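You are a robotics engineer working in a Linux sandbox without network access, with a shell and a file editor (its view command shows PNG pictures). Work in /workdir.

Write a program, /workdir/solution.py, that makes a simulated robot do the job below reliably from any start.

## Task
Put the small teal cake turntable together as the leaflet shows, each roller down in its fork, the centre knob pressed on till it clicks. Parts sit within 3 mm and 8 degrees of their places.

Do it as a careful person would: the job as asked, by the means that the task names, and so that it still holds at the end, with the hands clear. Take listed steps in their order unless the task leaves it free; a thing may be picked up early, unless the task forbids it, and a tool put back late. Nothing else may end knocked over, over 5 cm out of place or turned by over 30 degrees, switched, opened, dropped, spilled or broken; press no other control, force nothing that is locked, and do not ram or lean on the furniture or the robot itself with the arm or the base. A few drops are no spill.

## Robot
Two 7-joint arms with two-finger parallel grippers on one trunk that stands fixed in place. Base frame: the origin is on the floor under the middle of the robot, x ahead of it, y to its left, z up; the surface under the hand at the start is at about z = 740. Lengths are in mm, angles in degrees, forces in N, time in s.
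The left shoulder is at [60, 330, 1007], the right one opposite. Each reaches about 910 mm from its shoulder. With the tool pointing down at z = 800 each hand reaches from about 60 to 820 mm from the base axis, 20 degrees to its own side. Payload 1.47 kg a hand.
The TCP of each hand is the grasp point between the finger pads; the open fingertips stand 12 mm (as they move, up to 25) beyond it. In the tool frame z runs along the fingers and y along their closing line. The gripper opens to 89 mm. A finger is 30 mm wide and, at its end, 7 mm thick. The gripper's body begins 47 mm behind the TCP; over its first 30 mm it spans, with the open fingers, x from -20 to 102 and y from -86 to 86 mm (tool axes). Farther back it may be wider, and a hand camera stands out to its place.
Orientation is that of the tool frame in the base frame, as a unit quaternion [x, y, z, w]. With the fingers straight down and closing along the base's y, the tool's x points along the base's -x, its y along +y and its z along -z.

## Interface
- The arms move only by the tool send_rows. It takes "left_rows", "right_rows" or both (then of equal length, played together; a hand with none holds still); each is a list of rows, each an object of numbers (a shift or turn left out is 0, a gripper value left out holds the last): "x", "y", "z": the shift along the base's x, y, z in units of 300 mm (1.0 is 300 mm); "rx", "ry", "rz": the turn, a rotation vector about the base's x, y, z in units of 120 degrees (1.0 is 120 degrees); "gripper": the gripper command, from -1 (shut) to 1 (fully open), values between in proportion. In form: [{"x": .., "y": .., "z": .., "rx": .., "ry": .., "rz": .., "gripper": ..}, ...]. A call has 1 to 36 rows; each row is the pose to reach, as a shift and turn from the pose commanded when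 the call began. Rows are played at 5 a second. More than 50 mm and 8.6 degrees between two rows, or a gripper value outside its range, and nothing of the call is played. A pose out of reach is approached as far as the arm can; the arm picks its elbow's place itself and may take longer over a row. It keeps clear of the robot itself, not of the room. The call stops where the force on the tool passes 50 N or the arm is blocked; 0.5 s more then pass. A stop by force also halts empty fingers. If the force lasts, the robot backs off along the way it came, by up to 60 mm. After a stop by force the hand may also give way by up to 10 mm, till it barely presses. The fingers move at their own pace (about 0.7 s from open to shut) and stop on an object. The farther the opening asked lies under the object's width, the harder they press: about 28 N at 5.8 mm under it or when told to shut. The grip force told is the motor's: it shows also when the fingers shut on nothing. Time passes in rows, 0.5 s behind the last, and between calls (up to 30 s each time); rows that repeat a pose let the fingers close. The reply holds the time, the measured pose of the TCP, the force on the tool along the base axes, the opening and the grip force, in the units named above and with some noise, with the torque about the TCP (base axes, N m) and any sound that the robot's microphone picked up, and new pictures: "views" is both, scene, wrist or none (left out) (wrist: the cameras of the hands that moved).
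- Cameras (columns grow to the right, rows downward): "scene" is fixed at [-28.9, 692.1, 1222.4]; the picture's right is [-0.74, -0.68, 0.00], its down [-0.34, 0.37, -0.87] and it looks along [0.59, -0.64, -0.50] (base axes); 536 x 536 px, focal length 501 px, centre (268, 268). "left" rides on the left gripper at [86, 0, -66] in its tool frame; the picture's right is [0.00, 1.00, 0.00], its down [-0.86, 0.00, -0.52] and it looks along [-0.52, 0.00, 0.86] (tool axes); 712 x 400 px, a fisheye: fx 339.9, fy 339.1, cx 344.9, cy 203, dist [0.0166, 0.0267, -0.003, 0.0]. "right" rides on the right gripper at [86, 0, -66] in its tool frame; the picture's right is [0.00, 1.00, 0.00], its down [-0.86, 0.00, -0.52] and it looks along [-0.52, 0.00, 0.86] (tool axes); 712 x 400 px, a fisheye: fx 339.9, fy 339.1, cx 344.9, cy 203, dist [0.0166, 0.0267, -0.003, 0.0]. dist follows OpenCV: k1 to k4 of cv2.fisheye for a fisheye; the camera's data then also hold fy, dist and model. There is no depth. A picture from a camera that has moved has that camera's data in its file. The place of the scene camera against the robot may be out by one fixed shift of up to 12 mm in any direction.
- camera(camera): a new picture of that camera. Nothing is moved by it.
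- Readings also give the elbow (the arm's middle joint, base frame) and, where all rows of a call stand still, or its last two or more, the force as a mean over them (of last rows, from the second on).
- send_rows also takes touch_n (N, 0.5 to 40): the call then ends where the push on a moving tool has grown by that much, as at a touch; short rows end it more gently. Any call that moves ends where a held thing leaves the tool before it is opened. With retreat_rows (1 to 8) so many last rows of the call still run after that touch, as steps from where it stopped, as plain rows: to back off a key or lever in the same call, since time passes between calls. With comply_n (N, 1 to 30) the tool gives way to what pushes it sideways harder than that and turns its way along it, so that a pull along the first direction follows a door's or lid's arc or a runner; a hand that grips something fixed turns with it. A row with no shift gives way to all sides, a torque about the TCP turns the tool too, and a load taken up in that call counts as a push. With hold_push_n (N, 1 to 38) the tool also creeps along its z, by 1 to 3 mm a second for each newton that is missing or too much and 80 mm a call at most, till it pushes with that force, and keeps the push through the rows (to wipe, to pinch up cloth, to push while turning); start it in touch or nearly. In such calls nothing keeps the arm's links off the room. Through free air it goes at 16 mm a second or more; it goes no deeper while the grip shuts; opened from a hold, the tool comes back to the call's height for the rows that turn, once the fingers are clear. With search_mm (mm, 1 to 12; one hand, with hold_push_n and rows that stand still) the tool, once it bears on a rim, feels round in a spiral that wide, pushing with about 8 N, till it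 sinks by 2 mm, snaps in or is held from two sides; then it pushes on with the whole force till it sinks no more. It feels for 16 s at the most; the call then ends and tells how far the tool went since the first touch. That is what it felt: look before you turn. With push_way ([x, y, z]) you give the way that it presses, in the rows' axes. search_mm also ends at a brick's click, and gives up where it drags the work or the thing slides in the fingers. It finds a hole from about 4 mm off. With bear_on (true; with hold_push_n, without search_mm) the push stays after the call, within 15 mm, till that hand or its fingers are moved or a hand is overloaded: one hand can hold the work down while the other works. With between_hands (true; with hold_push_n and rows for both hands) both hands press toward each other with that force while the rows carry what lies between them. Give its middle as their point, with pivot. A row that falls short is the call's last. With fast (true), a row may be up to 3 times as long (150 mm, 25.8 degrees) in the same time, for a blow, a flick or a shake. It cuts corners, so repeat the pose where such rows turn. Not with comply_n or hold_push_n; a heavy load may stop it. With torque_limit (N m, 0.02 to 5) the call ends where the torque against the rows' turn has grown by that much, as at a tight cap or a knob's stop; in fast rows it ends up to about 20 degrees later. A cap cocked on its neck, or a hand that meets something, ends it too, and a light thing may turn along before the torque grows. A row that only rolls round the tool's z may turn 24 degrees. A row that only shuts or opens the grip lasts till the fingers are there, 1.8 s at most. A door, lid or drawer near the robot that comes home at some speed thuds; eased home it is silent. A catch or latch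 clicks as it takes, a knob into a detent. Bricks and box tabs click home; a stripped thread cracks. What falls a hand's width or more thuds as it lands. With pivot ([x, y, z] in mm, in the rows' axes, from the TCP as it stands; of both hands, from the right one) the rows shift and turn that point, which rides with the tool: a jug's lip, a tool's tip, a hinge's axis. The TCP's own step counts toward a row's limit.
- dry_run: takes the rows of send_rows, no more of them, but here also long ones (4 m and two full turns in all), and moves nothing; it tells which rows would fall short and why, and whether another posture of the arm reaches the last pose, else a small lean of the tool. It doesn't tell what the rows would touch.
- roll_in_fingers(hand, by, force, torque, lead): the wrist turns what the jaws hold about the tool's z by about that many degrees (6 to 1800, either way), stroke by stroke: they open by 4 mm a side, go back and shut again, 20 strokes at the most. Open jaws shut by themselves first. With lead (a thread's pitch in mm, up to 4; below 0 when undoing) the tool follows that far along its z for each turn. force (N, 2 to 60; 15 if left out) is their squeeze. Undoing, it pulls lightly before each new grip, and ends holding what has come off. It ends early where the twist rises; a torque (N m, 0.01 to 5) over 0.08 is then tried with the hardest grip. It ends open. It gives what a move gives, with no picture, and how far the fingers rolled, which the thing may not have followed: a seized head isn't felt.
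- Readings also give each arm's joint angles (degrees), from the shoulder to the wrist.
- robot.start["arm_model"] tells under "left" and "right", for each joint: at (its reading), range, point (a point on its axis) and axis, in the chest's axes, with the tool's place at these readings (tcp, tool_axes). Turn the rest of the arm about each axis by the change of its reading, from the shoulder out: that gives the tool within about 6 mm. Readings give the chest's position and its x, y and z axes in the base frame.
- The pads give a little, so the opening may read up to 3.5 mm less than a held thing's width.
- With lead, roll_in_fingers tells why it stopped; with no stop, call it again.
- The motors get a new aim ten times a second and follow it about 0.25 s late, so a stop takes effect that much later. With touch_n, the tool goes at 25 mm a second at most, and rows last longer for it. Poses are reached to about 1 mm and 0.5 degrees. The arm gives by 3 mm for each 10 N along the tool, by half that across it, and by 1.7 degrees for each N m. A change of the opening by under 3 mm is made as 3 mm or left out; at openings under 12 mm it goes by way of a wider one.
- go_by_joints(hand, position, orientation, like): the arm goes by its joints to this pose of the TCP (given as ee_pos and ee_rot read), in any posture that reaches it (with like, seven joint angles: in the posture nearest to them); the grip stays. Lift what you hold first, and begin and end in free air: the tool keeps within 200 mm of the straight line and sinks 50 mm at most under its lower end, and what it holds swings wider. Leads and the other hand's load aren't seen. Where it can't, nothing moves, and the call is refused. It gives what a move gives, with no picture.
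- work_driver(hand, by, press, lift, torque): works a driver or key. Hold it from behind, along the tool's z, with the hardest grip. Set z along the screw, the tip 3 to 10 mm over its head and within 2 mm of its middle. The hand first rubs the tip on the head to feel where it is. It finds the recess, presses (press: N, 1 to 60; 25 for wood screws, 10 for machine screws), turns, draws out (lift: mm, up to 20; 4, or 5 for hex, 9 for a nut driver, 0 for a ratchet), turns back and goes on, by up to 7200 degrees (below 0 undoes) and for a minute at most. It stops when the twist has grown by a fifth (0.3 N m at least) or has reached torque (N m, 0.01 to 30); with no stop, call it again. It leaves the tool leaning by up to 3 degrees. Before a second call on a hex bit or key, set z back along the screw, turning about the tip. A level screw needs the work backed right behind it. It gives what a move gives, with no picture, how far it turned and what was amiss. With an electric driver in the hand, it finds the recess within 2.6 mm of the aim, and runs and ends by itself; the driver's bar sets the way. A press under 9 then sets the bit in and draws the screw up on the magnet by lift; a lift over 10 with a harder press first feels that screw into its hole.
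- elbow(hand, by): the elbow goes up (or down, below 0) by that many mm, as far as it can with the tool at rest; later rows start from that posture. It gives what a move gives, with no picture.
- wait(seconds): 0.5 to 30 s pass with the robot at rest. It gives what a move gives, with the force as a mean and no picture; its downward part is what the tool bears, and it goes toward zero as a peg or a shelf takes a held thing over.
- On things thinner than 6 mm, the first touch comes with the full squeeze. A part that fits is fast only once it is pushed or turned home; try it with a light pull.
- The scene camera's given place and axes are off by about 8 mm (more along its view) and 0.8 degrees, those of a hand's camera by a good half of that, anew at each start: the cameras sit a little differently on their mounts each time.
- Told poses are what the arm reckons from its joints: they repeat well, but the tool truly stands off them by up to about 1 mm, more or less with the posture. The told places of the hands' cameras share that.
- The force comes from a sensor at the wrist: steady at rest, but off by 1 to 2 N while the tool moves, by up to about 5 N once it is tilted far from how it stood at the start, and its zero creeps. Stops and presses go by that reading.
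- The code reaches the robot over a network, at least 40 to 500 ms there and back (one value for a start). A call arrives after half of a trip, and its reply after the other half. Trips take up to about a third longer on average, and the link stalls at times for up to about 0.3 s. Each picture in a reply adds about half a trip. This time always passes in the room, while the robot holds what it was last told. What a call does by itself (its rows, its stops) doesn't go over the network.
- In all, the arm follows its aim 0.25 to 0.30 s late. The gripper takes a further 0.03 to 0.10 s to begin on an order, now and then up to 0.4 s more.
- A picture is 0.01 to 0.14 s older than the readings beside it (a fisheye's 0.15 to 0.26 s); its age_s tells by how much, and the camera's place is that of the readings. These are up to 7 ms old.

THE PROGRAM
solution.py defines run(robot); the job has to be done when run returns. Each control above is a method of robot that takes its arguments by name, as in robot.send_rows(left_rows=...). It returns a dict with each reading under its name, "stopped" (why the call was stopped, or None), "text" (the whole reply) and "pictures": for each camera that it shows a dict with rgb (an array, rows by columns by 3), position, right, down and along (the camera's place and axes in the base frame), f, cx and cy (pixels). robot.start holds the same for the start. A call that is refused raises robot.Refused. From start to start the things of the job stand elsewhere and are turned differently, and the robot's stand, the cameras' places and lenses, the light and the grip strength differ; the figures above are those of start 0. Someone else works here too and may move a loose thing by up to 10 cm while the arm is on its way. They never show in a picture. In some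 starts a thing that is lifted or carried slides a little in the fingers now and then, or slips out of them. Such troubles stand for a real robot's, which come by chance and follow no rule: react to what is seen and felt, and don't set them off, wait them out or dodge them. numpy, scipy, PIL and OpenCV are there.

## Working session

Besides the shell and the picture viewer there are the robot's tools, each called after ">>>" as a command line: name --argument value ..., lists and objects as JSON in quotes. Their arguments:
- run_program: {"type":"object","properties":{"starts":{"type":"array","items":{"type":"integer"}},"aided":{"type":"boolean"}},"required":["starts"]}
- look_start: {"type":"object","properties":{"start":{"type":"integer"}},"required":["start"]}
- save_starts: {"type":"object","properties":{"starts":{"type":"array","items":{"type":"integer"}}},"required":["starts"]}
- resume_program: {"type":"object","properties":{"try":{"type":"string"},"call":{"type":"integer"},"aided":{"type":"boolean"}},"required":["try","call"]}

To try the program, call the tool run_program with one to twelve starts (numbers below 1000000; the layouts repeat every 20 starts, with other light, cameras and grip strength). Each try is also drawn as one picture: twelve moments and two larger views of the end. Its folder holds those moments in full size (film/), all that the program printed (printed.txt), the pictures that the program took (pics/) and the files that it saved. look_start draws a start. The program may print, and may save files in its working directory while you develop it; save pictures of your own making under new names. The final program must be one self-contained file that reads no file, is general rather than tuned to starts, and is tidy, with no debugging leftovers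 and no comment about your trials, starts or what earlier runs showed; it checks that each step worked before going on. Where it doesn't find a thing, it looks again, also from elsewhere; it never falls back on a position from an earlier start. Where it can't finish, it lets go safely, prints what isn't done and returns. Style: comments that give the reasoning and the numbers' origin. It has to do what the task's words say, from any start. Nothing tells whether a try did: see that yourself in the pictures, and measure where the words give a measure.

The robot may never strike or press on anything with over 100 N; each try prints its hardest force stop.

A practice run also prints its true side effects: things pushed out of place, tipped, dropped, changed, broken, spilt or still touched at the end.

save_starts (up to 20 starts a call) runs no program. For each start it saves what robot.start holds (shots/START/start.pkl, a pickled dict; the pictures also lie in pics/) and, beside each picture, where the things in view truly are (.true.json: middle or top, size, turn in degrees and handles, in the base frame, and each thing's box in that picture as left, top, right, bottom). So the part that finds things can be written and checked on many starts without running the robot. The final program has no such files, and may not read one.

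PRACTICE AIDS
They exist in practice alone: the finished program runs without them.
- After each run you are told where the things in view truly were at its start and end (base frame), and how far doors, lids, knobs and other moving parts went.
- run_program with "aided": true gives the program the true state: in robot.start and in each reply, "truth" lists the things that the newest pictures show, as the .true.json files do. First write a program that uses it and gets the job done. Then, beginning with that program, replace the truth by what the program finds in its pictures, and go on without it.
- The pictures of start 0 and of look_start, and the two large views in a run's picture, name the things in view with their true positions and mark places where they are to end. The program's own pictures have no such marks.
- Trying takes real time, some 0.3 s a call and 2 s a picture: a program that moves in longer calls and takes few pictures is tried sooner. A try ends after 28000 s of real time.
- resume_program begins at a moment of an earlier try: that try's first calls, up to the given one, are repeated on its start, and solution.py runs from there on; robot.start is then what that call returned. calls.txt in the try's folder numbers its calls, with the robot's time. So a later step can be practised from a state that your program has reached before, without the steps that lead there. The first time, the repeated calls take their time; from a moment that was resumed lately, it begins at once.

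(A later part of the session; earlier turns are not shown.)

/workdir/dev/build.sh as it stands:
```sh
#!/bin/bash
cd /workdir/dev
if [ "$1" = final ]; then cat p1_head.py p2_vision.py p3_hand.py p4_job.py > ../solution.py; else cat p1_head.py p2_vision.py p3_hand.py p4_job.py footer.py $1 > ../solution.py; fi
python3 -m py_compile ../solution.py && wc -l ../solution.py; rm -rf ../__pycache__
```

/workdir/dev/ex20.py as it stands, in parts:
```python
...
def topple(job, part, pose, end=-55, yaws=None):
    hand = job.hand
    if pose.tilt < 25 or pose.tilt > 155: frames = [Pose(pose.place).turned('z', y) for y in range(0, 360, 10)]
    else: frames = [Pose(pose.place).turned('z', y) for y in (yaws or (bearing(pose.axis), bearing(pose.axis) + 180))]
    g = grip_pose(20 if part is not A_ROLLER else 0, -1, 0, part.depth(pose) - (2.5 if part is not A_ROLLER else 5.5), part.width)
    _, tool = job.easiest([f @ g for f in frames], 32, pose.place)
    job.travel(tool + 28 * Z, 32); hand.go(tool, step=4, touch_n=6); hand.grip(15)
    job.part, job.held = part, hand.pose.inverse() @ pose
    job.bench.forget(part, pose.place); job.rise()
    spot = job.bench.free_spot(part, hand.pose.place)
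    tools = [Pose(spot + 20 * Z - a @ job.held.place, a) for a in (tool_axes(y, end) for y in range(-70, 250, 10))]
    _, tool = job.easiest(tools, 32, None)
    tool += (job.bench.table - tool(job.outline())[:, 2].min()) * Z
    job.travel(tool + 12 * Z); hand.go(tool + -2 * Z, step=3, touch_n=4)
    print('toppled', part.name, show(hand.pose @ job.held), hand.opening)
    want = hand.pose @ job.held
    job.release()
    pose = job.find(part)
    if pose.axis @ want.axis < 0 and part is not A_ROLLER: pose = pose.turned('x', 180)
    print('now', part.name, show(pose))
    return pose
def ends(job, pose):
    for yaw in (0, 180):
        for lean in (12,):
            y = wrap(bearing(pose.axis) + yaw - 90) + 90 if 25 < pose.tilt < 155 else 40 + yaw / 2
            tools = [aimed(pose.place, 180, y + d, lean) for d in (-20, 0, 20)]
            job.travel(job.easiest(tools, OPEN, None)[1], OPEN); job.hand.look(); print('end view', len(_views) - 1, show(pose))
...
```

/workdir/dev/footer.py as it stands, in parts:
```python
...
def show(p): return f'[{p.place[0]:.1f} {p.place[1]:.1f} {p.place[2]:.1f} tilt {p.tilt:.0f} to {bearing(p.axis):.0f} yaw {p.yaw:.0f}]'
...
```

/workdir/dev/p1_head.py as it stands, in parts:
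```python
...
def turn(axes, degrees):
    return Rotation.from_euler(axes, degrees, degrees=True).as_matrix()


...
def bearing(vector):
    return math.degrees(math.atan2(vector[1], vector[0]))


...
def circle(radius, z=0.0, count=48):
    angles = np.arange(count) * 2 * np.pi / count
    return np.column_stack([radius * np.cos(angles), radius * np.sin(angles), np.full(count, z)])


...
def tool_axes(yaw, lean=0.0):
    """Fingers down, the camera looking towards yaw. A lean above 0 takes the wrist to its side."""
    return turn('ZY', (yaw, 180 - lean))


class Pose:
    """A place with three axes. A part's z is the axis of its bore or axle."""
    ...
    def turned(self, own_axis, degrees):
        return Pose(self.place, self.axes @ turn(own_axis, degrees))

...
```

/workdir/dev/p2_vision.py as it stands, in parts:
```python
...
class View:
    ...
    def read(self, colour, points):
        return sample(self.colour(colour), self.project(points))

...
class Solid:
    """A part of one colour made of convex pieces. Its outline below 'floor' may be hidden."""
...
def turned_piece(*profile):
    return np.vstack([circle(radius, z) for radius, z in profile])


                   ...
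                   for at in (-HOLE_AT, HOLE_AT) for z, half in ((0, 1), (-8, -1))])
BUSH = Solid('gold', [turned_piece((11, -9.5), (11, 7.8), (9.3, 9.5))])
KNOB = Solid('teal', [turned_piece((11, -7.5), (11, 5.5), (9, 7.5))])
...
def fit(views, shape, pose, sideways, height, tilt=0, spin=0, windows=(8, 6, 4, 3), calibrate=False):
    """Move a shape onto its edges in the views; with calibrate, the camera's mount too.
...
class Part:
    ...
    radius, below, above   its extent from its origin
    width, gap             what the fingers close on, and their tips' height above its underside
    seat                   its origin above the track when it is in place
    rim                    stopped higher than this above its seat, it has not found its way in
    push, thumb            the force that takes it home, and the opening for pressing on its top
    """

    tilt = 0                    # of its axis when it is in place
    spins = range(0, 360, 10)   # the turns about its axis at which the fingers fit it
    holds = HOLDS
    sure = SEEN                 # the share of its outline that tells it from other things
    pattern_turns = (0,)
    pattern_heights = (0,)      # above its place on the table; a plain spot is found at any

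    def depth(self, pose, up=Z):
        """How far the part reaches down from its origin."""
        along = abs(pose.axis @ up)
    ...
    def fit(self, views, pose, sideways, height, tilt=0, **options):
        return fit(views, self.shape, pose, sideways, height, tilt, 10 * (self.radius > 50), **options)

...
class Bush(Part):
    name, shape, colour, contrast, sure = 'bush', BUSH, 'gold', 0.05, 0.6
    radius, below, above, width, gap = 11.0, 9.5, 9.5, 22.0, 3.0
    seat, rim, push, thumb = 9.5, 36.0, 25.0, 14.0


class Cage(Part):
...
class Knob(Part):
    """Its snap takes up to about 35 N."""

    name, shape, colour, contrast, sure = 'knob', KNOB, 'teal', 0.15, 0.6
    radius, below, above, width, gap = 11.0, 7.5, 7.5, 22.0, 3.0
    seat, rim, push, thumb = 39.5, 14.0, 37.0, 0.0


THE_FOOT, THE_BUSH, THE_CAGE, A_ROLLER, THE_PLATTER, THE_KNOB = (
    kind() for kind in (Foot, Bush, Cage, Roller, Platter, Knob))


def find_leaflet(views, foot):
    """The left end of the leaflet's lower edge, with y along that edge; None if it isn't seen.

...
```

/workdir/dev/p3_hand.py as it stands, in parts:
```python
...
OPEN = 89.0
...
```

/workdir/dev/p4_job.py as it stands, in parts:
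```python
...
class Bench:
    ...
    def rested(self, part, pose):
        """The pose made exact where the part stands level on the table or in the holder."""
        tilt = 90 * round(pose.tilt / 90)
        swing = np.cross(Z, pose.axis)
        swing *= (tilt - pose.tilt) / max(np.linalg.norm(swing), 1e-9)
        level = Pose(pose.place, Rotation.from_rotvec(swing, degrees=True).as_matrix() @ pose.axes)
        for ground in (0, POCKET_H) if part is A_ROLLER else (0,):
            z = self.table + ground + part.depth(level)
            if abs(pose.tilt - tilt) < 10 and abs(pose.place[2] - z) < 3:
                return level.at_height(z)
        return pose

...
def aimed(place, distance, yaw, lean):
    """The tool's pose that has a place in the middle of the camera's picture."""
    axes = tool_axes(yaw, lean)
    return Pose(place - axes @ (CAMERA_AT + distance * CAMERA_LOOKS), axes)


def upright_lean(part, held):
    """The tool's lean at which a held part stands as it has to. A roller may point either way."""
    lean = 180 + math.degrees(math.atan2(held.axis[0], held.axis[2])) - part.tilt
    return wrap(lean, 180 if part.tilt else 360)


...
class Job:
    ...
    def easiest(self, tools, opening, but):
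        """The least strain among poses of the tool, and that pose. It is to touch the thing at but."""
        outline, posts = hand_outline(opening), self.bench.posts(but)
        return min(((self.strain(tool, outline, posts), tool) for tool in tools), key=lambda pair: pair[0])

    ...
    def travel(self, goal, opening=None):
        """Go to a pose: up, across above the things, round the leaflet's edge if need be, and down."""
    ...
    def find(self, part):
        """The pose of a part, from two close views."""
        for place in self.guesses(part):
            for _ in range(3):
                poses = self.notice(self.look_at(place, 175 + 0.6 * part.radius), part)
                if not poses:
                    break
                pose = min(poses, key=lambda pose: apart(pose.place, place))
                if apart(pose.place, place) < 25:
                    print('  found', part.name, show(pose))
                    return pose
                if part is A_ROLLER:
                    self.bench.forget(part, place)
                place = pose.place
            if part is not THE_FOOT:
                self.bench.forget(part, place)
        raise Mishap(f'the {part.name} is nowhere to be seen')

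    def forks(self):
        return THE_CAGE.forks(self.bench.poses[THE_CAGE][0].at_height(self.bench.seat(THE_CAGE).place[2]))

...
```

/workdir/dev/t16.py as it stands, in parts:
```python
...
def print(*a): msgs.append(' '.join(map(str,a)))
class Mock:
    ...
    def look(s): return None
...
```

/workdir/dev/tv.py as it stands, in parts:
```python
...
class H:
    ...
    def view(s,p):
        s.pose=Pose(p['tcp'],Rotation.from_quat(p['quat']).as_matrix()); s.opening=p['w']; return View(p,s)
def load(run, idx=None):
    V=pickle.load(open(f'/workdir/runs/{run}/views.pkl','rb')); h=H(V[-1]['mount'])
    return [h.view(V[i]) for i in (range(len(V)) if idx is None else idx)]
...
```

View /tmp/a.png

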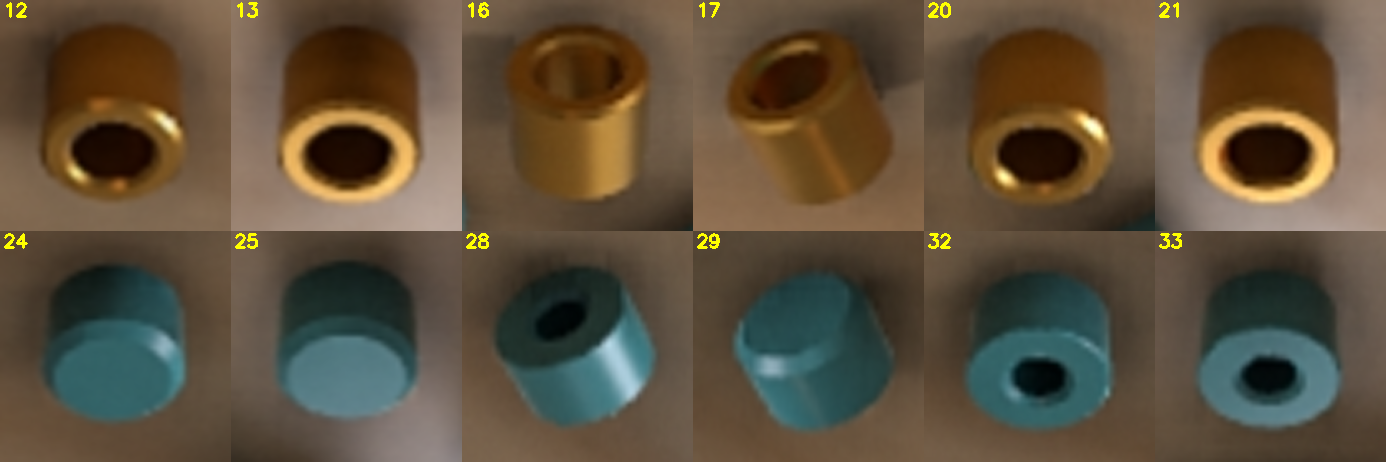

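```bash
cd /workdir/dev && python3 - <<'E'
from tv import *
import re
L=[l for l in open('../runs/022_start0/log.txt') if 'end view' in l][:12]
for c in (0,1.0,1.5,2.0):
  shape=Solid('gold',[turned_piece((11-c,-9.5),(11,-9.5+c),(11,9.5-c),(11-c,9.5))]) if c else BUSH
  out=[]
  for k in (0,2,4):
    l=L[k]; i=int(l.split()[3]); g=[float(x) for x in re.search(r'\[(\S+) (\S+) (\S+) tilt (\S+) to (\S+)',l).groups()]
    V=load('022_start0',[i-2,i-1,i,i+1]); p=Pose(g[:3],turn('ZY',(g[4],g[3]%180)))
    q,sh=fit(V,shape,p,3,3,1); out.append(f'{q.place} {sh:.2f}')
  print(c,out)
for l in L[6:]:
    i=int(l.split()[3]); g=[float(x) for x in re.search(r'\[(\S+) (\S+) (\S+) tilt (\S+) to (\S+)',l).groups()]
    v=load('022_start0',[i])[0]; p=Pose(g[:3],turn('ZY',(g[4],g[3])))
    if p.axis@(v.place-p.place)<0: p=p.turned('x',180)
    print(i,[round(float(np.median(v.read('dark',p(circle(r,7.5))))),2) for r in (2,7)])
E
```

```text
0 ['[403.79   7.86 750.23] 0.94', '[441.39  24.34 750.65] 0.88', '[441.51  29.71 750.2 ] 0.98']
1.0 ['[403.8    7.86 749.4 ] 0.94', '[440.76  24.11 750.68] 0.86', '[441.5   29.72 749.39] 1.00']
1.5 ['[403.81   7.85 749.44] 0.94', '[440.77  24.13 750.64] 0.84', '[441.48  29.72 749.53] 0.98']
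2.0 ['[403.83   7.85 749.52] 0.87', '[440.81  24.16 750.53] 0.61', '[441.43  29.7  749.74] 0.77']
24 [-1.68, -1.68]
25 [-1.77, -1.77]
28 [-1.1, -1.48]
29 [-1.59, -1.6]
32 [-1.12, -1.68]
33 [-1.14, -1.76]
```

```bash
cd /workdir/dev && python3 - <<'E'
def sub(f,a,b,n=1):
    s=open(f).read(); assert s.count(a)>=1,(f,a); assert n!=1 or s.count(a)==1,(f,a,s.count(a)); open(f,'w').write(s.replace(a,b))
f='p2_vision.py'
sub(f,"turned_piece((11, -9.5), (11, 7.8), (9.3, 9.5))","turned_piece((9.8, -9.5), (11, -8.3), (11, 8.3), (9.8, 9.5))")
sub(f,"    spins = range(0, 360, 10) ","    either_way = False          # whether its two ends are alike\n    spins = range(0, 360, 10) ")
sub(f,"    seat, rim, push, thumb = 9.5, 36.0, 25.0, 14.0\n","    seat, rim, push, thumb = 9.5, 36.0, 25.0, 14.0\n    either_way = True\n")
sub(f,"    tilt = 90\n","    tilt, either_way = 90, True\n")
sub(f,"    seat, rim, push, thumb = 39.5, 14.0, 37.0, 0.0\n",'''    seat, rim, push, thumb = 39.5, 14.0, 37.0, 0.0

    def with_bore_below(self, view, pose):
        """The outline hardly tells its ends apart, but the bore is darker than its rim by some 0.4."""
        if pose.axis @ (view.place - pose.place) < 0:
            pose = pose.turned('x', 180)
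        middle, rim = (np.median(view.read('dark', pose(circle(radius, self.above)))) for radius in (2, 7))
        return pose.turned('x', 180) if middle > rim + 0.15 else pose
''')
f='p4_job.py'
sub(f,'''    """The tool's lean at which a held part stands as it has to. A roller may point either way."""''','''    """The tool's lean at which a held part stands as it has to."""''')
sub(f,"180 if part.tilt else 360","180 if part.either_way else 360")
sub(f,'''                    print('  found', part.name, show(pose))
                    return pose
''','''                    pose = self.which_end(pose) if part is THE_KNOB else pose
                    print('  found', part.name, show(pose))
                    return pose
''')
sub(f,'''    def forks(self):
''','''    def which_end(self, pose):
        """Look at one end of the knob, as it may have fallen on its side or its head."""
        tools = [aimed(pose.place, 180, bearing(pose.axis) + yaw, 12) for yaw in (-30, 0, 30, 150, 180, 210)]
        self.travel(self.easiest(tools, OPEN, None)[1], OPEN)
        return THE_KNOB.with_bore_below(self.hand.look(), pose)

    def forks(self):
''')
s=open('ex20.py').read()
s=s[:s.index('def ends(')]+'''_assemble = Job.assemble
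def assemble(job):
    topple(job, THE_BUSH, job.find(THE_BUSH))
    pose = topple(job, THE_KNOB, job.find(THE_KNOB))
    want = [y for y in (bearing(pose.axis), bearing(pose.axis) + 180) if (tool_axes(y, -55) @ tool_axes(y, 20).T @ pose.axis)[2] < 0]
    topple(job, THE_KNOB, pose, yaws=want)
    _assemble(job)
Job.assemble = assemble
'''
s=s.replace("    if pose.axis @ want.axis < 0 and part is not A_ROLLER: pose = pose.turned('x', 180)\n","")
open('ex21.py','w').write(s)
E
./build.sh ex21.py
```

```text
1381 ../solution.py
```

>>> run_program --starts '[3,16]'

```text
start 3: the program ran to its end; ended at 725 s after 438 calls; force stops 0; side effects: none; picture: runs/023_start3/film.png
truly, at the start (base frame, mm): turntable foot middle [470.0, 165.0, 771.0], turned -86.0 degrees; bronze bush middle [338.0, 193.0, 749.0], turned 83.0 degrees; roller cage middle [445.0, -39.0, 749.0], turned 164.0 degrees; turntable roller middle [603.0, 469.0, 759.0], turned -87.0 degrees; turntable roller middle [606.0, 415.0, 759.0], turned -87.0 degrees; turntable roller middle [610.0, 361.0, 759.0], turned -87.0 degrees; turntable roller middle [663.0, 445.0, 759.0], turned -87.0 degrees; turntable roller middle [666.0, 391.0, 759.0], turned -87.0 degrees; small platter middle [465.0, 468.0, 749.0], turned -86.0 degrees; centre knob middle [362.0, 337.0, 747.0], turned -147.0 degrees; turntable leaflet middle [668.0, 112.0, 883.0], turned -90.0 degrees; cocoa tin middle [332.0, 680.0, 804.0], turned -90.0 degrees; silicone seal middle [495.0, -229.0, 784.0], turned -90.0 degrees; nozzle holder middle [495.0, -265.0, 762.0], turned -90.0 degrees; choc spread jar middle [572.0, 730.0, 796.0], turned -90.0 degrees; star nozzle middle [495.0, -299.0, 774.0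], turned -90.0 degrees
truly, at the end (base frame, mm): turntable foot middle [471.0, 165.0, 771.0], turned -86.0 degrees; roller cage middle [469.0, 164.0, 769.0], turned -176.0 degrees; turntable roller middle [450.0, 212.0, 771.0], turned -158.0 degrees; small platter middle [470.0, 165.0, 782.0], turned 140.0 degrees; centre knob middle [471.0, 165.0, 800.0], turned 38.0 degrees; roller holder middle [635.0, 416.0, 746.0], turned -87.0 degrees; finger grip middle [365.0, -430.0, 753.0], turned -90.0 degrees; cocoa tin middle [332.0, 680.0, 804.0], turned -90.0 degrees; nozzle ring middle [385.0, -310.0, 751.0], turned -90.0 degrees; syringe stand middle [490.0, -430.0, 772.0], turned -90.0 degrees; star nozzle middle [495.0, -299.0, 774.0], turned -90.0 degrees; silicone seal middle [495.0, -229.0, 784.0], turned -90.0 degrees; nozzle holder middle [495.0, -265.0, 762.0], turned -90.0 degrees; turntable leaflet middle [668.0, 112.0, 883.0], turned -90.0 degrees; syringe leaflet middle [669.0, -430.0, 883.0], turned -90.0 degrees; choc spread jar middle [572.0, 730.0, 796.0], turned -90.0 degrees
toppled bush [433.8 311.8 752.7 tilt 75 to 90 yaw 82] 21.6
now bush [430.8 315.6 751.3 tilt 90 to 90 yaw -270]
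toppled knob [388.8 266.7 752.6 tilt 75 to 80 yaw 44] 21.6
now knob [388.2 267.0 751.3 tilt 90 to -101 yaw -101]
toppled knob [388.6 266.6 753.7 tilt 166 to 80 yaw 79] 22.0
now knob [388.7 269.8 747.8 tilt 0 to 37 yaw 0]
Trying again, as the cage is no longer there.
knob stuck 699
The turntable is together.

start 16: the program ran to its end; ended at 2329 s after 1272 calls; force stops 0; side effects: none; picture: runs/023_start16/film.png
truly, at the start (base frame, mm): turntable foot middle [447.0, 112.0, 771.0], turned 89.0 degrees; bronze bush middle [566.0, 169.0, 749.0], turned 144.0 degrees; roller cage middle [512.0, -103.0, 749.0], turned 138.0 degrees; turntable roller middle [647.0, 405.0, 759.0], turned -83.0 degrees; turntable roller middle [653.0, 352.0, 759.0], turned -83.0 degrees; turntable roller middle [660.0, 298.0, 759.0], turned -83.0 degrees; turntable roller middle [708.0, 385.0, 759.0], turned -83.0 degrees; turntable roller middle [714.0, 332.0, 759.0], turned -83.0 degrees; small platter middle [485.0, 328.0, 749.0], turned 72.0 degrees; centre knob middle [378.0, -62.0, 747.0], turned -156.0 degrees; turntable leaflet middle [706.0, 48.0, 883.0], turned -89.0 degrees; cocoa tin middle [382.0, 630.0, 804.0], turned -90.0 degrees; silicone seal middle [545.0, -279.0, 784.0], turned -90.0 degrees; choc spread jar middle [622.0, 680.0, 796.0], turned -90.0 degrees; roller holder middle [682.0, 356.0, 746.0], turned -83.0 degrees; nozzle holder middle [545.0, -315.0, 762.0], turned -90.0 degrees
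truly, at the end (base frame, mm): turntable foot middle [447.0, 112.0, 771.0], turned 89.0 degrees; bronze bush middle [447.0, 112.0, 769.0], turned -137.0 degrees; roller cage middle [446.0, 113.0, 770.0], turned 153.0 degrees; turntable roller middle [411.0, 76.0, 771.0], turned -45.0 degrees; turntable roller middle [456.0, 163.0, 771.0], turned -11.0 degrees; turntable roller middle [499.0, 120.0, 771.0], turned -82.0 degrees; turntable roller middle [470.0, 66.0, 771.0], turned 26.0 degrees; small platter middle [452.0, 196.0, 777.0], turned -25.0 degrees; centre knob middle [433.0, -11.0, 748.0], turned -12.0 degrees; cocoa tin middle [382.0, 630.0, 804.0], turned -90.0 degrees; finger grip middle [415.0, -480.0, 753.0], turned -90.0 degrees; nozzle ring middle [435.0, -360.0, 751.0], turned -90.0 degrees; roller holder middle [682.0, 354.0, 746.0], turned -83.0 degrees; star nozzle middle [545.0, -349.0, 774.0], turned -90.0 degrees; syringe stand middle [540.0, -480.0, 772.0], turned -90.0 degrees; silicone seal middle [545.0, -279.0, 784.0], turned -90.0 degrees
toppled bush [414.7 478.4 751.5 tilt 75 to -10 yaw -22] 21.2
now bush [419.0 474.6 749.4 tilt 90 to -10 yaw -10]
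toppled knob [427.4 -16.0 754.5 tilt 75 to 40 yaw 40] 22.0
now knob [429.1 -21.5 753.4 tilt 86 to 37 yaw 37]
toppled knob [427.5 -16.4 756.2 tilt 161 to 41 yaw 39] 21.6
now knob [432.9 -12.7 751.8 tilt 180 to 100 yaw -180]
Trying again, as stopped in row 2 (left hand): the held thing left the tool; the commanded pose is now the measured one.
cage stuck 409
Trying again, as the roller does not go in.
Trying again, as stopped in row 16 (left hand): the held thing left the tool; the commanded pose is now the measured one.
Trying again, as the platter is nowhere to be seen.
Trying again, as the foot is nowhere to be seen.
Trying again, as the cage is nowhere to be seen.
Trying again, as the roller is nowhere to be seen.
Trying again, as the foot is nowhere to be seen.
Trying again, as the cage is nowhere to be seen.
Trying again, as the roller is nowhere to be seen.
Trying again, as the foot is nowhere to be seen.
Trying again, as the cage is nowhere to be seen.
Trying again, as the roller is nowhere to be seen.
Not fitted: roller, platter, knob (it has been tried often enough).
```

```bash
cd /workdir; grep '^##' runs/023_start3/log.txt | grep -v 'in fork' | cut -c1-150 | sed -n '1,40p;100,150p'
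```

```text
## calibrated [ 2.    3.23 -3.64 -0.16  0.24  0.04] [470.3 163.6 760.6 tilt 0 to 0 yaw 0] 0.93
##   found bush [338.3 192.7 749.8 tilt 0 to 98 yaw -0]
## toppled bush [433.8 311.8 752.7 tilt 75 to 90 yaw 82] 21.6
##   found bush [430.8 315.6 751.3 tilt 90 to 90 yaw -270]
## now bush [430.8 315.6 751.3 tilt 90 to 90 yaw -270]
##   found knob [362.0 336.0 747.8 tilt 0 to -123 yaw 0]
## toppled knob [388.8 266.7 752.6 tilt 75 to 80 yaw 44] 21.6
##   found knob [388.2 267.0 751.3 tilt 90 to -101 yaw -101]
## now knob [388.2 267.0 751.3 tilt 90 to -101 yaw -101]
## toppled knob [388.6 266.6 753.7 tilt 166 to 80 yaw 79] 22.0
##   found knob [388.7 269.8 747.8 tilt 0 to 37 yaw 0]
## now knob [388.7 269.8 747.8 tilt 0 to 37 yaw 0]
##   follow foot [-0.2  0.1 -0. ] 0.99
##   on spindle? bush [0.  0.  0.9] 0 0.0
## bush  181
##   found bush [430.8 315.6 751.3 tilt 90 to 90 yaw -270]
##   grip -67 room 78 yaw 90 lean 40 [-6.   0.  22.5]
##   last look [-0.  -0.4 -0. ] 0.94
##   gripped 22.0 [ 0.1  0.6 -0.1]
##   follow foot [-0.1 -0.2 -0.1] 0.98
##   on spindle? bush [ 0.  -0.   1.6] 0 0.0
## bush  221
##   found bush [446.4 310.6 749.8 tilt 0 to -105 yaw 0]
##   grip 0 room 114 yaw 60 lean 0 [ 0.  -0.  18.5]
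##   last look [-0.2 -0.1 -0. ] 0.95
##   gripped 21.2 [ 0.3 -0.6  0.4]
##   hold [ 0.2 -0.3 -0.1] 3.3 1.0 1.0
##   follow foot [-0.  0. -0.] 0.91
##   lowered [ 0.3  0.  -0.5] [-0.9  0.7  2. ]
##   follow foot [ 0.1  0.1 -0.1] 0.97
##   on spindle? bush [ 0.5 -0.1 -0.9] 0 0.67
##   on spindle? cage [ 0.3  1.3 10.7] 48 0.05
## cage  271
##   found cage [446.2 -40.3 749.3 tilt 0 to 179 yaw 20]
##   grip 0 room 40 yaw 20 lean 0 [ 0.   0.  22.2]
##   last look [-0.7  1.3 -0. ] 0.01
## Trying again, as the cage is no longer there.
##   follow foot [ 0.2 -0.2 -0. ] 0.94
##   on spindle? cage [ 0.5  0.4 13.5] 10 0.07
## cage  297
##   hold [0.9 0.1 0.4] 0.6 0.95 0.94
##   lowered [-0.1  0.2 -0.1] [-0.1  0.  -2.2]
##   on spindle? platter [-0.3 -0.4  0. ] 50 0.9
##   follow platter [ 0. -0.  0.] 0.9
##   on spindle? knob [0. 0. 0.] 0 0.0
## knob  654
##   found knob [388.7 269.5 747.8 tilt 0 to -139 yaw 0]
##   grip 0 room 167 yaw 40 lean 0 [ 0.   0.  20.5]
##   last look [ 0.1  0.1 -0. ] 0.99
##   gripped 22.0 [-0.2 -0.   0.6]
##   hold [-1.5 -0.3  1.8] 3.4 1.0 1.0
##   follow platter [-0.2 -0.2  0.1] 0.89
##   lowered [0.5 0.3 1.5] [0.  0.  0.7]
##   pressed [ 0.1  0.4 -3.8] False
##   follow platter [0.1 0.6 0. ] 0.9
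##   on spindle? knob [ 0.3 -0.2  1.4] 0 0.98
## knob stuck 699
##   thumb 0.6 True
##   follow platter [-0.1  0.  -0. ] 0.89
##   on spindle? knob [0.5 0.  0.4] 0 1.0
## The turntable is together.
## cpu 42
```

View /workdir/runs/023_start16/film.png

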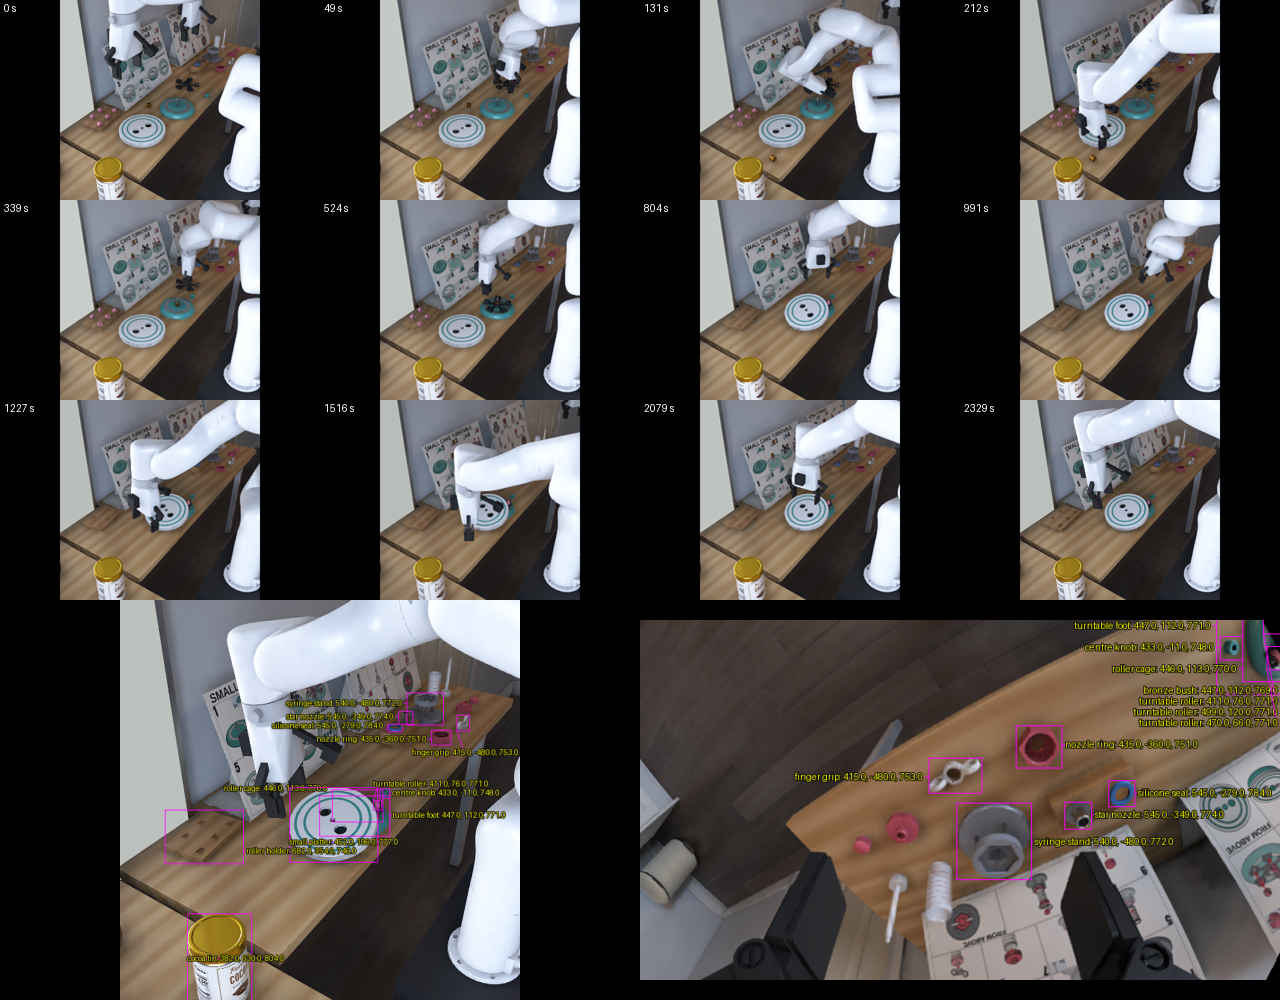

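```bash
cd /workdir && grep -n -A12 'toppled knob' runs/023_start3/log.txt | head -16 | cut -c1-170; echo; sed -n '1,110p' runs/023_start16/log.txt | grep -v '^    view' | cut -c1-170 | sed -n '12,75p'
```

```text
61:## toppled knob [388.8 266.7 752.6 tilt 75 to 80 yaw 44] 21.6
62-114.7 l n1  at [392.2 286.4 767.7] yaw 80 lean -55 f [-0.1  0.1  0.8] w 32.0 j [5, 24, -24, 136, 57, 74, -164] 
63-116.4 l n5  at [390.9 286.  846.7] yaw 80 lean -55 f [-0.5 -0.1  0.3] w 32.0 j [6, 10, -27, 138, 49, 78, -153] 
64-119.3 l n11  at [390.1 259.  842.4] yaw 95 lean 0 f [ 0.3  0.  -0.1] w 32.0 j [8, -13, 4, 154, 1, 39, -74] 
65-121.0 l n1  at [389.7 259.5 842.4] yaw 95 lean 0 f [0.3 0.1 0. ] w 88.8 j [8, -13, 4, 154, 1, 39, -74] 
66-    view 17
67-125.0 l n10  at [383.1 261.2 842.2] yaw 45 lean -0 f [0.  0.1 0. ] w 88.8 j [15, -15, -3, 155, -1, 40, -122] 
68-    view 18
69-130.4 l n5  at [371.6 248.4 835.9] yaw 49 lean 12 f [ 0.1  0.2 -0.1] w 88.8 j [12, -18, 8, 161, -15, 34, -99] 
70-    view 19
71-##   found knob [388.2 267.0 751.3 tilt 90 to -101 yaw -101]
72-## now knob [388.2 267.0 751.3 tilt 90 to -101 yaw -101]
73-133.0 l n1  at [371.7 248.4 836. ] yaw 49 lean 12 f [ 0.1  0.1 -0.1] w 31.6 j [12, -18, 8, 161, -15, 34, -99] 
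--
82:## toppled knob [388.6 266.6 753.7 tilt 166 to 80 yaw 79] 22.0
83-155.6 l n1  at [391.4 283.7 766.9] yaw 80 lean -55 f [-0.3  0.1  0.8] w 32.0 j [86, -63, -113, 140, -17, 49, -108] 

43.4 l n4  at [464.4  99.5 873.8] yaw 140 lean -0 f [0.1 0.  0.4] w 88.8 j [30, 6, 0, 126, 0, 48, -10] 
48.1 l n9  at [436.   83.9 852. ] yaw 70 lean 12 f [ 0.  -0.1  0.2] w 88.8 j [32, 8, 6, 127, -16, 50, -61] 
## calibrated [-1.3  -2.06  2.94  0.32  0.01 -0.57] [446.2 112.1 758.7 tilt 0 to 0 yaw -0] 0.75
57.9 l n10  at [563.2 162.9 836.9] yaw 85 lean 0 f [ 0.2 -0.4  0.1] w 88.8 j [21, 20, -2, 113, 1, 46, -77] 
62.7 l n10  at [557.9 165.9 837.7] yaw 35 lean 0 f [ 0.2 -0.1  0.3] w 88.8 j [13, 20, 6, 114, -3, 46, -125] 
##   found bush [565.1 169.5 747.9 tilt 0 to 147 yaw -0]
68.2 l n1  at [557.9 166.  837.7] yaw 35 lean 0 f [ 0.3 -0.1  0.4] w 32.0 j [13, 20, 6, 114, -3, 46, -125] 
70.5 l n7  at [558.6 163.9 798.1] yaw 40 lean 20 f [ 0.2 -0.3  0.2] w 32.0 j [24, 21, -2, 123, -34, 31, -89] 
73.0 l n8 {'touch_n': 6} at [558.6 164.2 769.6] yaw 40 lean 20 f [-0.2 -0.1 -0.1] w 32.0 j [25, 25, -3, 122, -37, 28, -86] 
74.8 l n1  at [558.6 164.1 769.8] yaw 40 lean 20 f [-0.2  0.2 -0.3] w 21.2 j [25, 25, -3, 122, -37, 28, -86] 
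76.0 l n2  at [558.4 164.1 794. ] yaw 40 lean 20 f [-0.2 -0.3 -0.8] w 21.2 j [24, 22, -2, 123, -34, 31, -88] 
80.3 l n17  at [433.  475.6 777.1] yaw -10 lean -55 f [-0.7 -0.9  0.1] w 21.2 j [-43, 56, 44, 89, -40, 109, -175] 
82.3 l n5 {'touch_n': 4} at [433.4 475.3 765.4] yaw -10 lean -55 f [-1.2 -0.8  1.1] w 21.2 j [-43, 58, 43, 88, -41, 108, -175] stopped in row 5 (left hand): the force on 
## toppled bush [414.7 478.4 751.5 tilt 75 to -10 yaw -22] 21.2
83.5 l n1  at [433.4 475.3 765.3] yaw -10 lean -55 f [-0.9 -1.   0.7] w 31.6 j [-43, 58, 43, 88, -41, 108, -175] 
85.4 l n5  at [432.9 475.5 844.8] yaw -10 lean -55 f [-1.2 -1.2  0.4] w 31.6 j [-47, 51, 50, 88, -39, 116, -175] 
89.5 l n16  at [412.9 470.2 840.9] yaw 75 lean 0 f [ 0.2 -0.2  0.3] w 31.6 j [-94, -16, 74, 145, 23, 43, -144] 
91.0 l n1  at [413.  470.3 841.1] yaw 75 lean 0 f [ 0.3 -0.4  0.4] w 88.8 j [-94, -16, 74, 145, 23, 43, -144] 
95.8 l n10  at [419.8 472.  840.7] yaw 125 lean 0 f [-0.1 -0.2  0.4] w 88.8 j [-104, -25, 83, 142, 35, 47, -103] 
##   found bush [419.0 474.6 749.4 tilt 90 to -10 yaw -10]
## now bush [419.0 474.6 749.4 tilt 90 to -10 yaw -10]
104.9 l n22  at [374.5 -43.4 834.7] yaw 58 lean 0 f [0.3 0.2 0.4] w 88.8 j [-64, -39, 107, 120, 46, 57, -104] 
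106.3 l n3  at [373.  -67.1 835.5] yaw 55 lean 0 f [-0.1 -0.4  0.2] w 88.8 j [-66, -40, 110, 116, 46, 58, -104] 
111.0 l n10  at [369.5 -61.9 835.6] yaw 5 lean -0 f [ 0.3 -0.3  0.3] w 88.8 j [-71, -32, 117, 118, 36, 52, -149] 
116.7 l n5  at [353.  -62.1 835.1] yaw -4 lean 12 f [-0.1 -0.3  0.3] w 88.8 j [-55, -30, 110, 129, 33, 37, -150] 
##   found knob [377.9 -63.8 749.8 tilt 0 to 146 yaw -0]
120.2 l n1  at [353.  -62.2 835.2] yaw -4 lean 12 f [ 0.  -0.3  0.3] w 32.0 j [-55, -30, 110, 129, 33, 37, -150] 
122.3 l n6  at [368.8 -64.  800.9] yaw 0 lean 20 f [ 0.3 -0.5  0.4] w 32.0 j [-58, -38, 117, 130, 35, 27, -144] 
124.7 l n7 {'touch_n': 6} at [368.2 -63.9 773.6] yaw 0 lean 20 f [ 0.5 -0.4  0.5] w 32.0 j [-62, -40, 123, 130, 38, 22, -145] 
126.4 l n1  at [368.  -63.8 773.5] yaw 0 lean 20 f [ 0.3 -0.4  0.5] w 22.0 j [-62, -40, 123, 130, 38, 22, -145] 
127.7 l n2  at [368.3 -63.8 793.5] yaw 0 lean 20 f [ 0.5 -0.3 -0.1] w 22.0 j [-59, -38, 118, 130, 36, 25, -144] 
131.4 l n14  at [443.7  -2.1 779.1] yaw 40 lean -55 f [ 0.  -0.9  1.5] w 22.0 j [-129, -52, 141, 94, 69, 98, -154] 
133.3 l n5 {'touch_n': 4} at [443.1  -2.8 770.1] yaw 40 lean -55 f [-0.1 -0.6  2.1] w 22.0 j [-129, -53, 142, 94, 70, 97, -155] stopped in row 5 (left hand): the force on
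## toppled knob [427.4 -16.0 754.5 tilt 75 to 40 yaw 40] 22.0
134.6 l n1  at [443.1  -2.8 770.1] yaw 40 lean -55 f [-0.1 -0.9  1.6] w 31.6 j [-129, -53, 142, 94, 70, 97, -155] 
136.4 l n5  at [442.9  -2.5 844.5] yaw 40 lean -55 f [ 0.2 -1.   1.3] w 31.6 j [-126, -45, 137, 95, 66, 101, -150] 
139.4 l n11  at [420.1 -18.3 844. ] yaw 15 lean 0 f [ 0.1 -0.2  0.4] w 31.6 j [-78, -31, 117, 118, 35, 53, -145] 
141.0 l n1  at [420.1 -18.2 844. ] yaw 15 lean -0 f [ 0.2 -0.2  0.3] w 88.8 j [-78, -31, 117, 118, 35, 53, -146] 
145.8 l n10  at [424.  -23.2 843.8] yaw 65 lean 0 f [ 0.2 -0.3  0.5] w 88.8 j [-74, -39, 110, 115, 44, 58, -101] 
152.3 l n11  at [403.3 -24.4 837.7] yaw 6 lean 12 f [ 0.3 -0.1  0.3] w 88.8 j [-64, -29, 112, 128, 29, 37, -144] 
##   found knob [429.1 -21.5 753.4 tilt 86 to 37 yaw 37]
## now knob [429.1 -21.5 753.4 tilt 86 to 37 yaw 37]
155.6 l n1  at [403.4 -24.4 837.7] yaw 6 lean 12 f [0.2 0.  0.4] w 32.0 j [-64, -29, 112, 128, 29, 37, -144] 
158.0 l n8  at [423.2 -25.7 801.1] yaw 36 lean 20 f [ 0.  -0.2 -0.2] w 32.0 j [-67, -47, 114, 119, 33, 43, -114] 
160.5 l n8 {'touch_n': 6} at [422.5 -26.3 773.2] yaw 36 lean 20 f [ 0.3 -0.1  0.1] w 32.0 j [-69, -50, 118, 119, 37, 40, -115] 
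162.3 l n1  at [422.4 -26.4 773.2] yaw 36 lean 20 f [ 0.3 -0.3  0.2] w 21.6 j [-69, -50, 118, 119, 37, 40, -115] 
163.6 l n2  at [423.  -26.4 793.7] yaw 37 lean 20 f [ 0.2 -0.4  0. ] w 21.6 j [-68, -48, 115, 119, 35, 43, -114] 
167.1 l n13  at [441.   -5.7 777.3] yaw 40 lean -55 f [ 0.  -1.   1.7] w 21.6 j [-130, -51, 144, 95, 68, 96, -154] 
169.0 l n5 {'touch_n': 4} at [440.5  -5.4 769.3] yaw 40 lean -55 f [-0.1 -0.8  2.5] w 21.6 j [-130, -52, 144, 95, 68, 95, -154] stopped in row 5 (left hand): the force on
## toppled knob [427.5 -16.4 756.2 tilt 161 to 41 yaw 39] 21.6
170.3 l n1  at [440.5  -5.4 769.3] yaw 40 lean -55 f [ 0.  -0.9  2.1] w 32.0 j [-130, -52, 144, 95, 68, 95, -154] 
172.1 l n5  at [440.   -5.5 844.5] yaw 40 lean -55 f [-0.3 -0.8  1.7] w 32.0 j [-128, -43, 140, 96, 65, 100, -149] 
175.3 l n11  at [424.  -23.4 846. ] yaw 65 lean -0 f [ 0.5 -0.4  0.6] w 32.0 j [-78, -33, 116, 116, 37, 55, -97] 
176.7 l n1  at [423.9 -23.3 845.9] yaw 65 lean -0 f [ 0.3 -0.5  0.5] w 88.4 j [-78, -33, 116, 116, 37, 55, -97] 
181.3 l n10  at [419.6 -18.  845.5] yaw 15 lean 0 f [ 0.2 -0.2  0.8] w 88.4 j [-83, -26, 123, 118, 28, 50, -141] 
187.8 l n10  at [424.1 -36.1 836. ] yaw 69 lean 12 f [ 0.3 -0.3  0.2] w 88.4 j [-75, -44, 114, 108, 33, 60, -85] 
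##   found knob [432.9 -12.7 751.8 tilt 180 to 100 yaw -180]
## now knob [432.9 -12.7 751.8 tilt 180 to 100 yaw -180]
194.1 l n18  at [370.1 300.  970.1] yaw 69 lean 12 f [ 0.1 -0.5 -0.1] w 88.4 j [-33, -44, 39, 147, 17, 66, -119] 
197.0 l n0 {'hand': 'left', 'position': [420.0, 400.0, 970.0], 'orientation': [-0.13002950065171942, 0.9876721143508956, -0.011376107230962204, -0.0864101132863835], 'lik
201.1 l n16  at [420.5 100.2 896.2] yaw 25 lean 0 f [ 0.3 -0.5  0.7] w 88.4 j [55, -3, -23, 133, -2, 50, -121] 
205.9 l n10  at [439.1  85.9 896.6] yaw 75 lean -0 f [-0.1 -0.1  0.5] w 88.4 j [53, 2, -21, 128, 1, 51, -73] 
##   follow foot [ 0.5 -0.  -0. ] 0.96
##   on spindle? bush [0. 0. 0.] 0 0.0
```

```bash
cd /workdir && grep -n '^##' runs/023_start16/log.txt | grep -v 'in fork' | cut -c1-150 | sed -n '10,135p'
```

```text
81:## toppled knob [427.5 -16.4 756.2 tilt 161 to 41 yaw 39] 21.6
91:##   found knob [432.9 -12.7 751.8 tilt 180 to 100 yaw -180]
92:## now knob [432.9 -12.7 751.8 tilt 180 to 100 yaw -180]
99:##   follow foot [ 0.5 -0.  -0. ] 0.96
100:##   on spindle? bush [0. 0. 0.] 0 0.0
101:## bush  207
106:##   found bush [417.8 476.8 749.4 tilt 90 to -11 yaw -11]
107:##   grip -61 room 13 yaw 169 lean -70 [-1.   0.  21.7]
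111:##   last look [-1.9  0.7  0. ] 0.89
115:##   gripped 21.6 [-0.7 -0.7 -0.1]
129:##   follow foot [0.1 0.1 0. ] 0.95
130:##   on spindle? bush [0. 0. 0.] 0 0.0
131:## bush  265
136:##   found bush [420.7 478.6 747.9 tilt 0 to 169 yaw -0]
137:##   grip 0 room 14 yaw 80 lean 0 [ 0.   0.  18.5]
141:##   last look [-0.2  0.6  0. ] 0.94
145:##   gripped 21.2 [0.4 0.1 0.8]
149:##   hold [-0.3 -0.6 -1. ] 4.2 1.0 1.0
150:##   follow foot [-0. -0.  0.] 0.9
153:##   lowered [ 0.2  0.2 -1.1] [ 0.  -0.1  1. ]
161:##   follow foot [0.1 0.  0. ] 0.95
162:##   on spindle? bush [ 0.4 -0.3  0.2] 0 0.6
163:##   on spindle? cage [ 0.3 -0.2 14.4] 25 0.05
164:## cage  318
169:##   found cage [513.7 -102.8 747.4 tilt 0 to 8 yaw 66]
170:##   grip 0 room 46 yaw 16 lean 0 [ 0.  -0.  22.2]
174:##   last look [-0.7 -0.3 -0.1] 0.86
178:##   gripped 36.0 [ 0.1 -0.1  0. ]
180:## Trying again, as stopped in row 2 (left hand): the held thing left the tool; the commanded pose is now the measured one.
188:##   follow foot [0.4 1.  0. ] 0.91
189:##   on spindle? cage [-0.8  1.8  1.8] 30 0.06
190:## cage  358
195:##   found cage [513.2 -103.0 747.4 tilt 0 to -166 yaw 67]
196:##   grip 0 room 32 yaw 77 lean 0 [-0.  -0.  22.2]
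200:##   last look [-0.6 -0.5 -0.1] 0.82
204:##   gripped 36.0 [ 0.5 -0.1  0.4]
208:##   hold [-0.1  0.1  0.1] 0.2 0.89 0.88
209:##   follow foot [-0.5 -0.6  0. ] 0.64
211:##   lowered [-0.1 -0.2 16.6] [ 0.2 -0.2  0.6]
214:##   pressed [-0.1 -1.2 11.4] False
222:##   follow foot [ 0.1 -0.3  0. ] 0.67
223:##   on spindle? cage [ 0.6 -0.6 12.5] 9 0.88
224:## cage stuck 409
230:##   thumb 0.7 False
237:##   follow foot [-0.2 -0.2 -0. ] 0.53
238:##   on spindle? cage [ 1.1 -0.3  0.2] 9 0.8
244:## roller  434
249:##   found roller [658.8 298.3 757.4 tilt 90 to 7 yaw 7]
250:##   grip 11 room 10 yaw 7 lean 25 [ 8.   0.  22.2]
254:##   last look [-0.7 -1.  -0. ] 1.0
258:##   gripped 22.0 [-0.5 -0.4  0.1]
262:##   follow foot [ 0.4 -0.   0.1] 0.62
264:##   lowered [-0.3 -0.1 15.3] [-1.3 -0.4  0.5]
267:##   follow foot [-0.2 -0.   0. ] 0.62
269:##   lowered [ 0.3 -0.4 15.3] [ 0.  -0.5  0.1]
270:## Trying again, as the roller does not go in.
281:##   follow foot [0.6 1.  0. ] 0.46
282:##   on spindle? cage [ 0.5 -0.3  1.3] 8 0.74
288:## roller  499
293:##   found roller [533.1 -28.3 749.4 tilt 90 to 69 yaw 69]
294:##   grip 4 room 73 yaw 69 lean 0 [-0.   0.  19.5]
298:##   last look [-0.5 -0.5 -0. ] 1.0
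302:##   gripped 22.0 [0.4 0.1 0.6]
306:##   follow foot [-1.6 -1.  -0. ] 0.61
308:##   lowered [ 0.3 -0.4  3.5] [ 0.1 -0.4  0.7]
316:##   follow foot [ 0.9 -0.2 -0. ] 0.54
317:##   on spindle? cage [0.7 0.  0.5] 7 0.77
323:## roller  544
328:##   found roller [652.2 350.9 757.4 tilt 90 to 6 yaw 6]
329:##   grip 7 room 26 yaw 6 lean 0 [ 0.   0.  19.5]
333:##   last look [-0.5 -0.2 -0. ] 1.0
337:##   gripped 22.0 [-0.6  0.3  0.6]
341:##   follow foot [-0.4 -0.  -0. ] 0.53
343:##   lowered [0.6 0.  3.4] [ 0.2 -0.3  0.7]
351:##   follow foot [ 0.  -0.4 -0. ] 0.54
352:##   on spindle? cage [0.8 0.2 0.4] 6 0.78
358:## roller  592
363:##   found roller [711.6 330.5 757.4 tilt 90 to 5 yaw 5]
364:##   grip 42 room 5 yaw 5 lean 10 [ 8.  -0.  23.3]
368:##   last look [ 0.9 -0.1 -0. ] 1.0
372:##   gripped 22.0 [-0.1 -0.2  0.1]
377:##   follow foot [-0.4  0.1  0. ] 0.56
379:##   lowered [-0.2  0.1  3.2] [ 0.4 -0.4  0.3]
389:##   follow foot [1.  0.5 0. ] 0.55
390:##   on spindle? cage [0.7 0.2 0.7] 6 0.73
396:## roller  653
401:##   found roller [646.3 405.1 757.4 tilt 90 to 6 yaw 6]
402:##   grip 10 room 55 yaw 6 lean 0 [ 0.   0.  19.5]
406:##   last look [-1.3 -1.5 -0. ] 1.0
410:##   gripped 22.0 [-0.7 -0.1 -0.1]
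414:##   follow foot [-0.7 -0.7  0. ] 0.5
416:##   lowered [-0.3 -0.2  3. ] [-0.5 -0.7  0.7]
426:##   follow foot [0.7 0.8 0. ] 0.57
427:##   on spindle? cage [0.8 0.1 0.9] 7 0.69
433:## roller  712
438:##   found roller [706.8 383.7 757.4 tilt 90 to 5 yaw 5]
439:##   grip 19 room 28 yaw 5 lean 25 [ 8.  -0.  22.2]
443:##   last look [-1.6 -0.7 -0. ] 0.84
447:##   gripped 22.0 [-0.3  0.2  0.2]
452:##   follow foot [-0.3  0.7  0. ] 0.37
454:##   lowered [0.8 0.  4. ] [ 0.8 -2.6 -0.1]
462:##   follow foot [ 0.  -0.9 -0. ] 0.56
463:##   on spindle? cage [0.4 0.4 0.6] 9 0.64
469:## platter  764
474:##   found platter [485.2 328.6 756.4 tilt 0 to -174 yaw -18]
475:##   grip 15 room 113 yaw 162 lean -35 [-13.7   0.   19.8]
479:##   last look [-0.1 -0.5  0.1] 0.95
483:##   gripped 34.0 [-0.6  0.   1.2]
486:## Trying again, as stopped in row 16 (left hand): the held thing left the tool; the commanded pose is now the measured one.
493:##   on spindle? platter [ 1.2 -0.3 -0.9] 69 0.05
494:## platter  806
545:## Trying again, as the platter is nowhere to be seen.
550:##   on spindle? platter [-0.2  0.6 13. ] -51 0.05
551:##   follow foot [-0.7 -0.9  0. ] 0.25
601:## Trying again, as the foot is nowhere to be seen.
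606:##   follow foot [-0.3 -0.3 -0. ] 0.36
607:##   on spindle? cage [0.4 0.4 0.9] 9 0.37
608:## cage  1081
667:## Trying again, as the cage is nowhere to be seen.
672:##   follow foot [ 0.2  0.1 -0. ] 0.36
673:##   on spindle? cage [0.1 0.4 0.9] 9 0.43
679:## roller  1257
730:## Trying again, as the roller is nowhere to be seen.
737:##   follow foot [-0.3  0.3 -0. ] 0.24
787:## Trying again, as the foot is nowhere to be seen.
792:##   follow foot [0.5 0.6 0. ] 0.37
```

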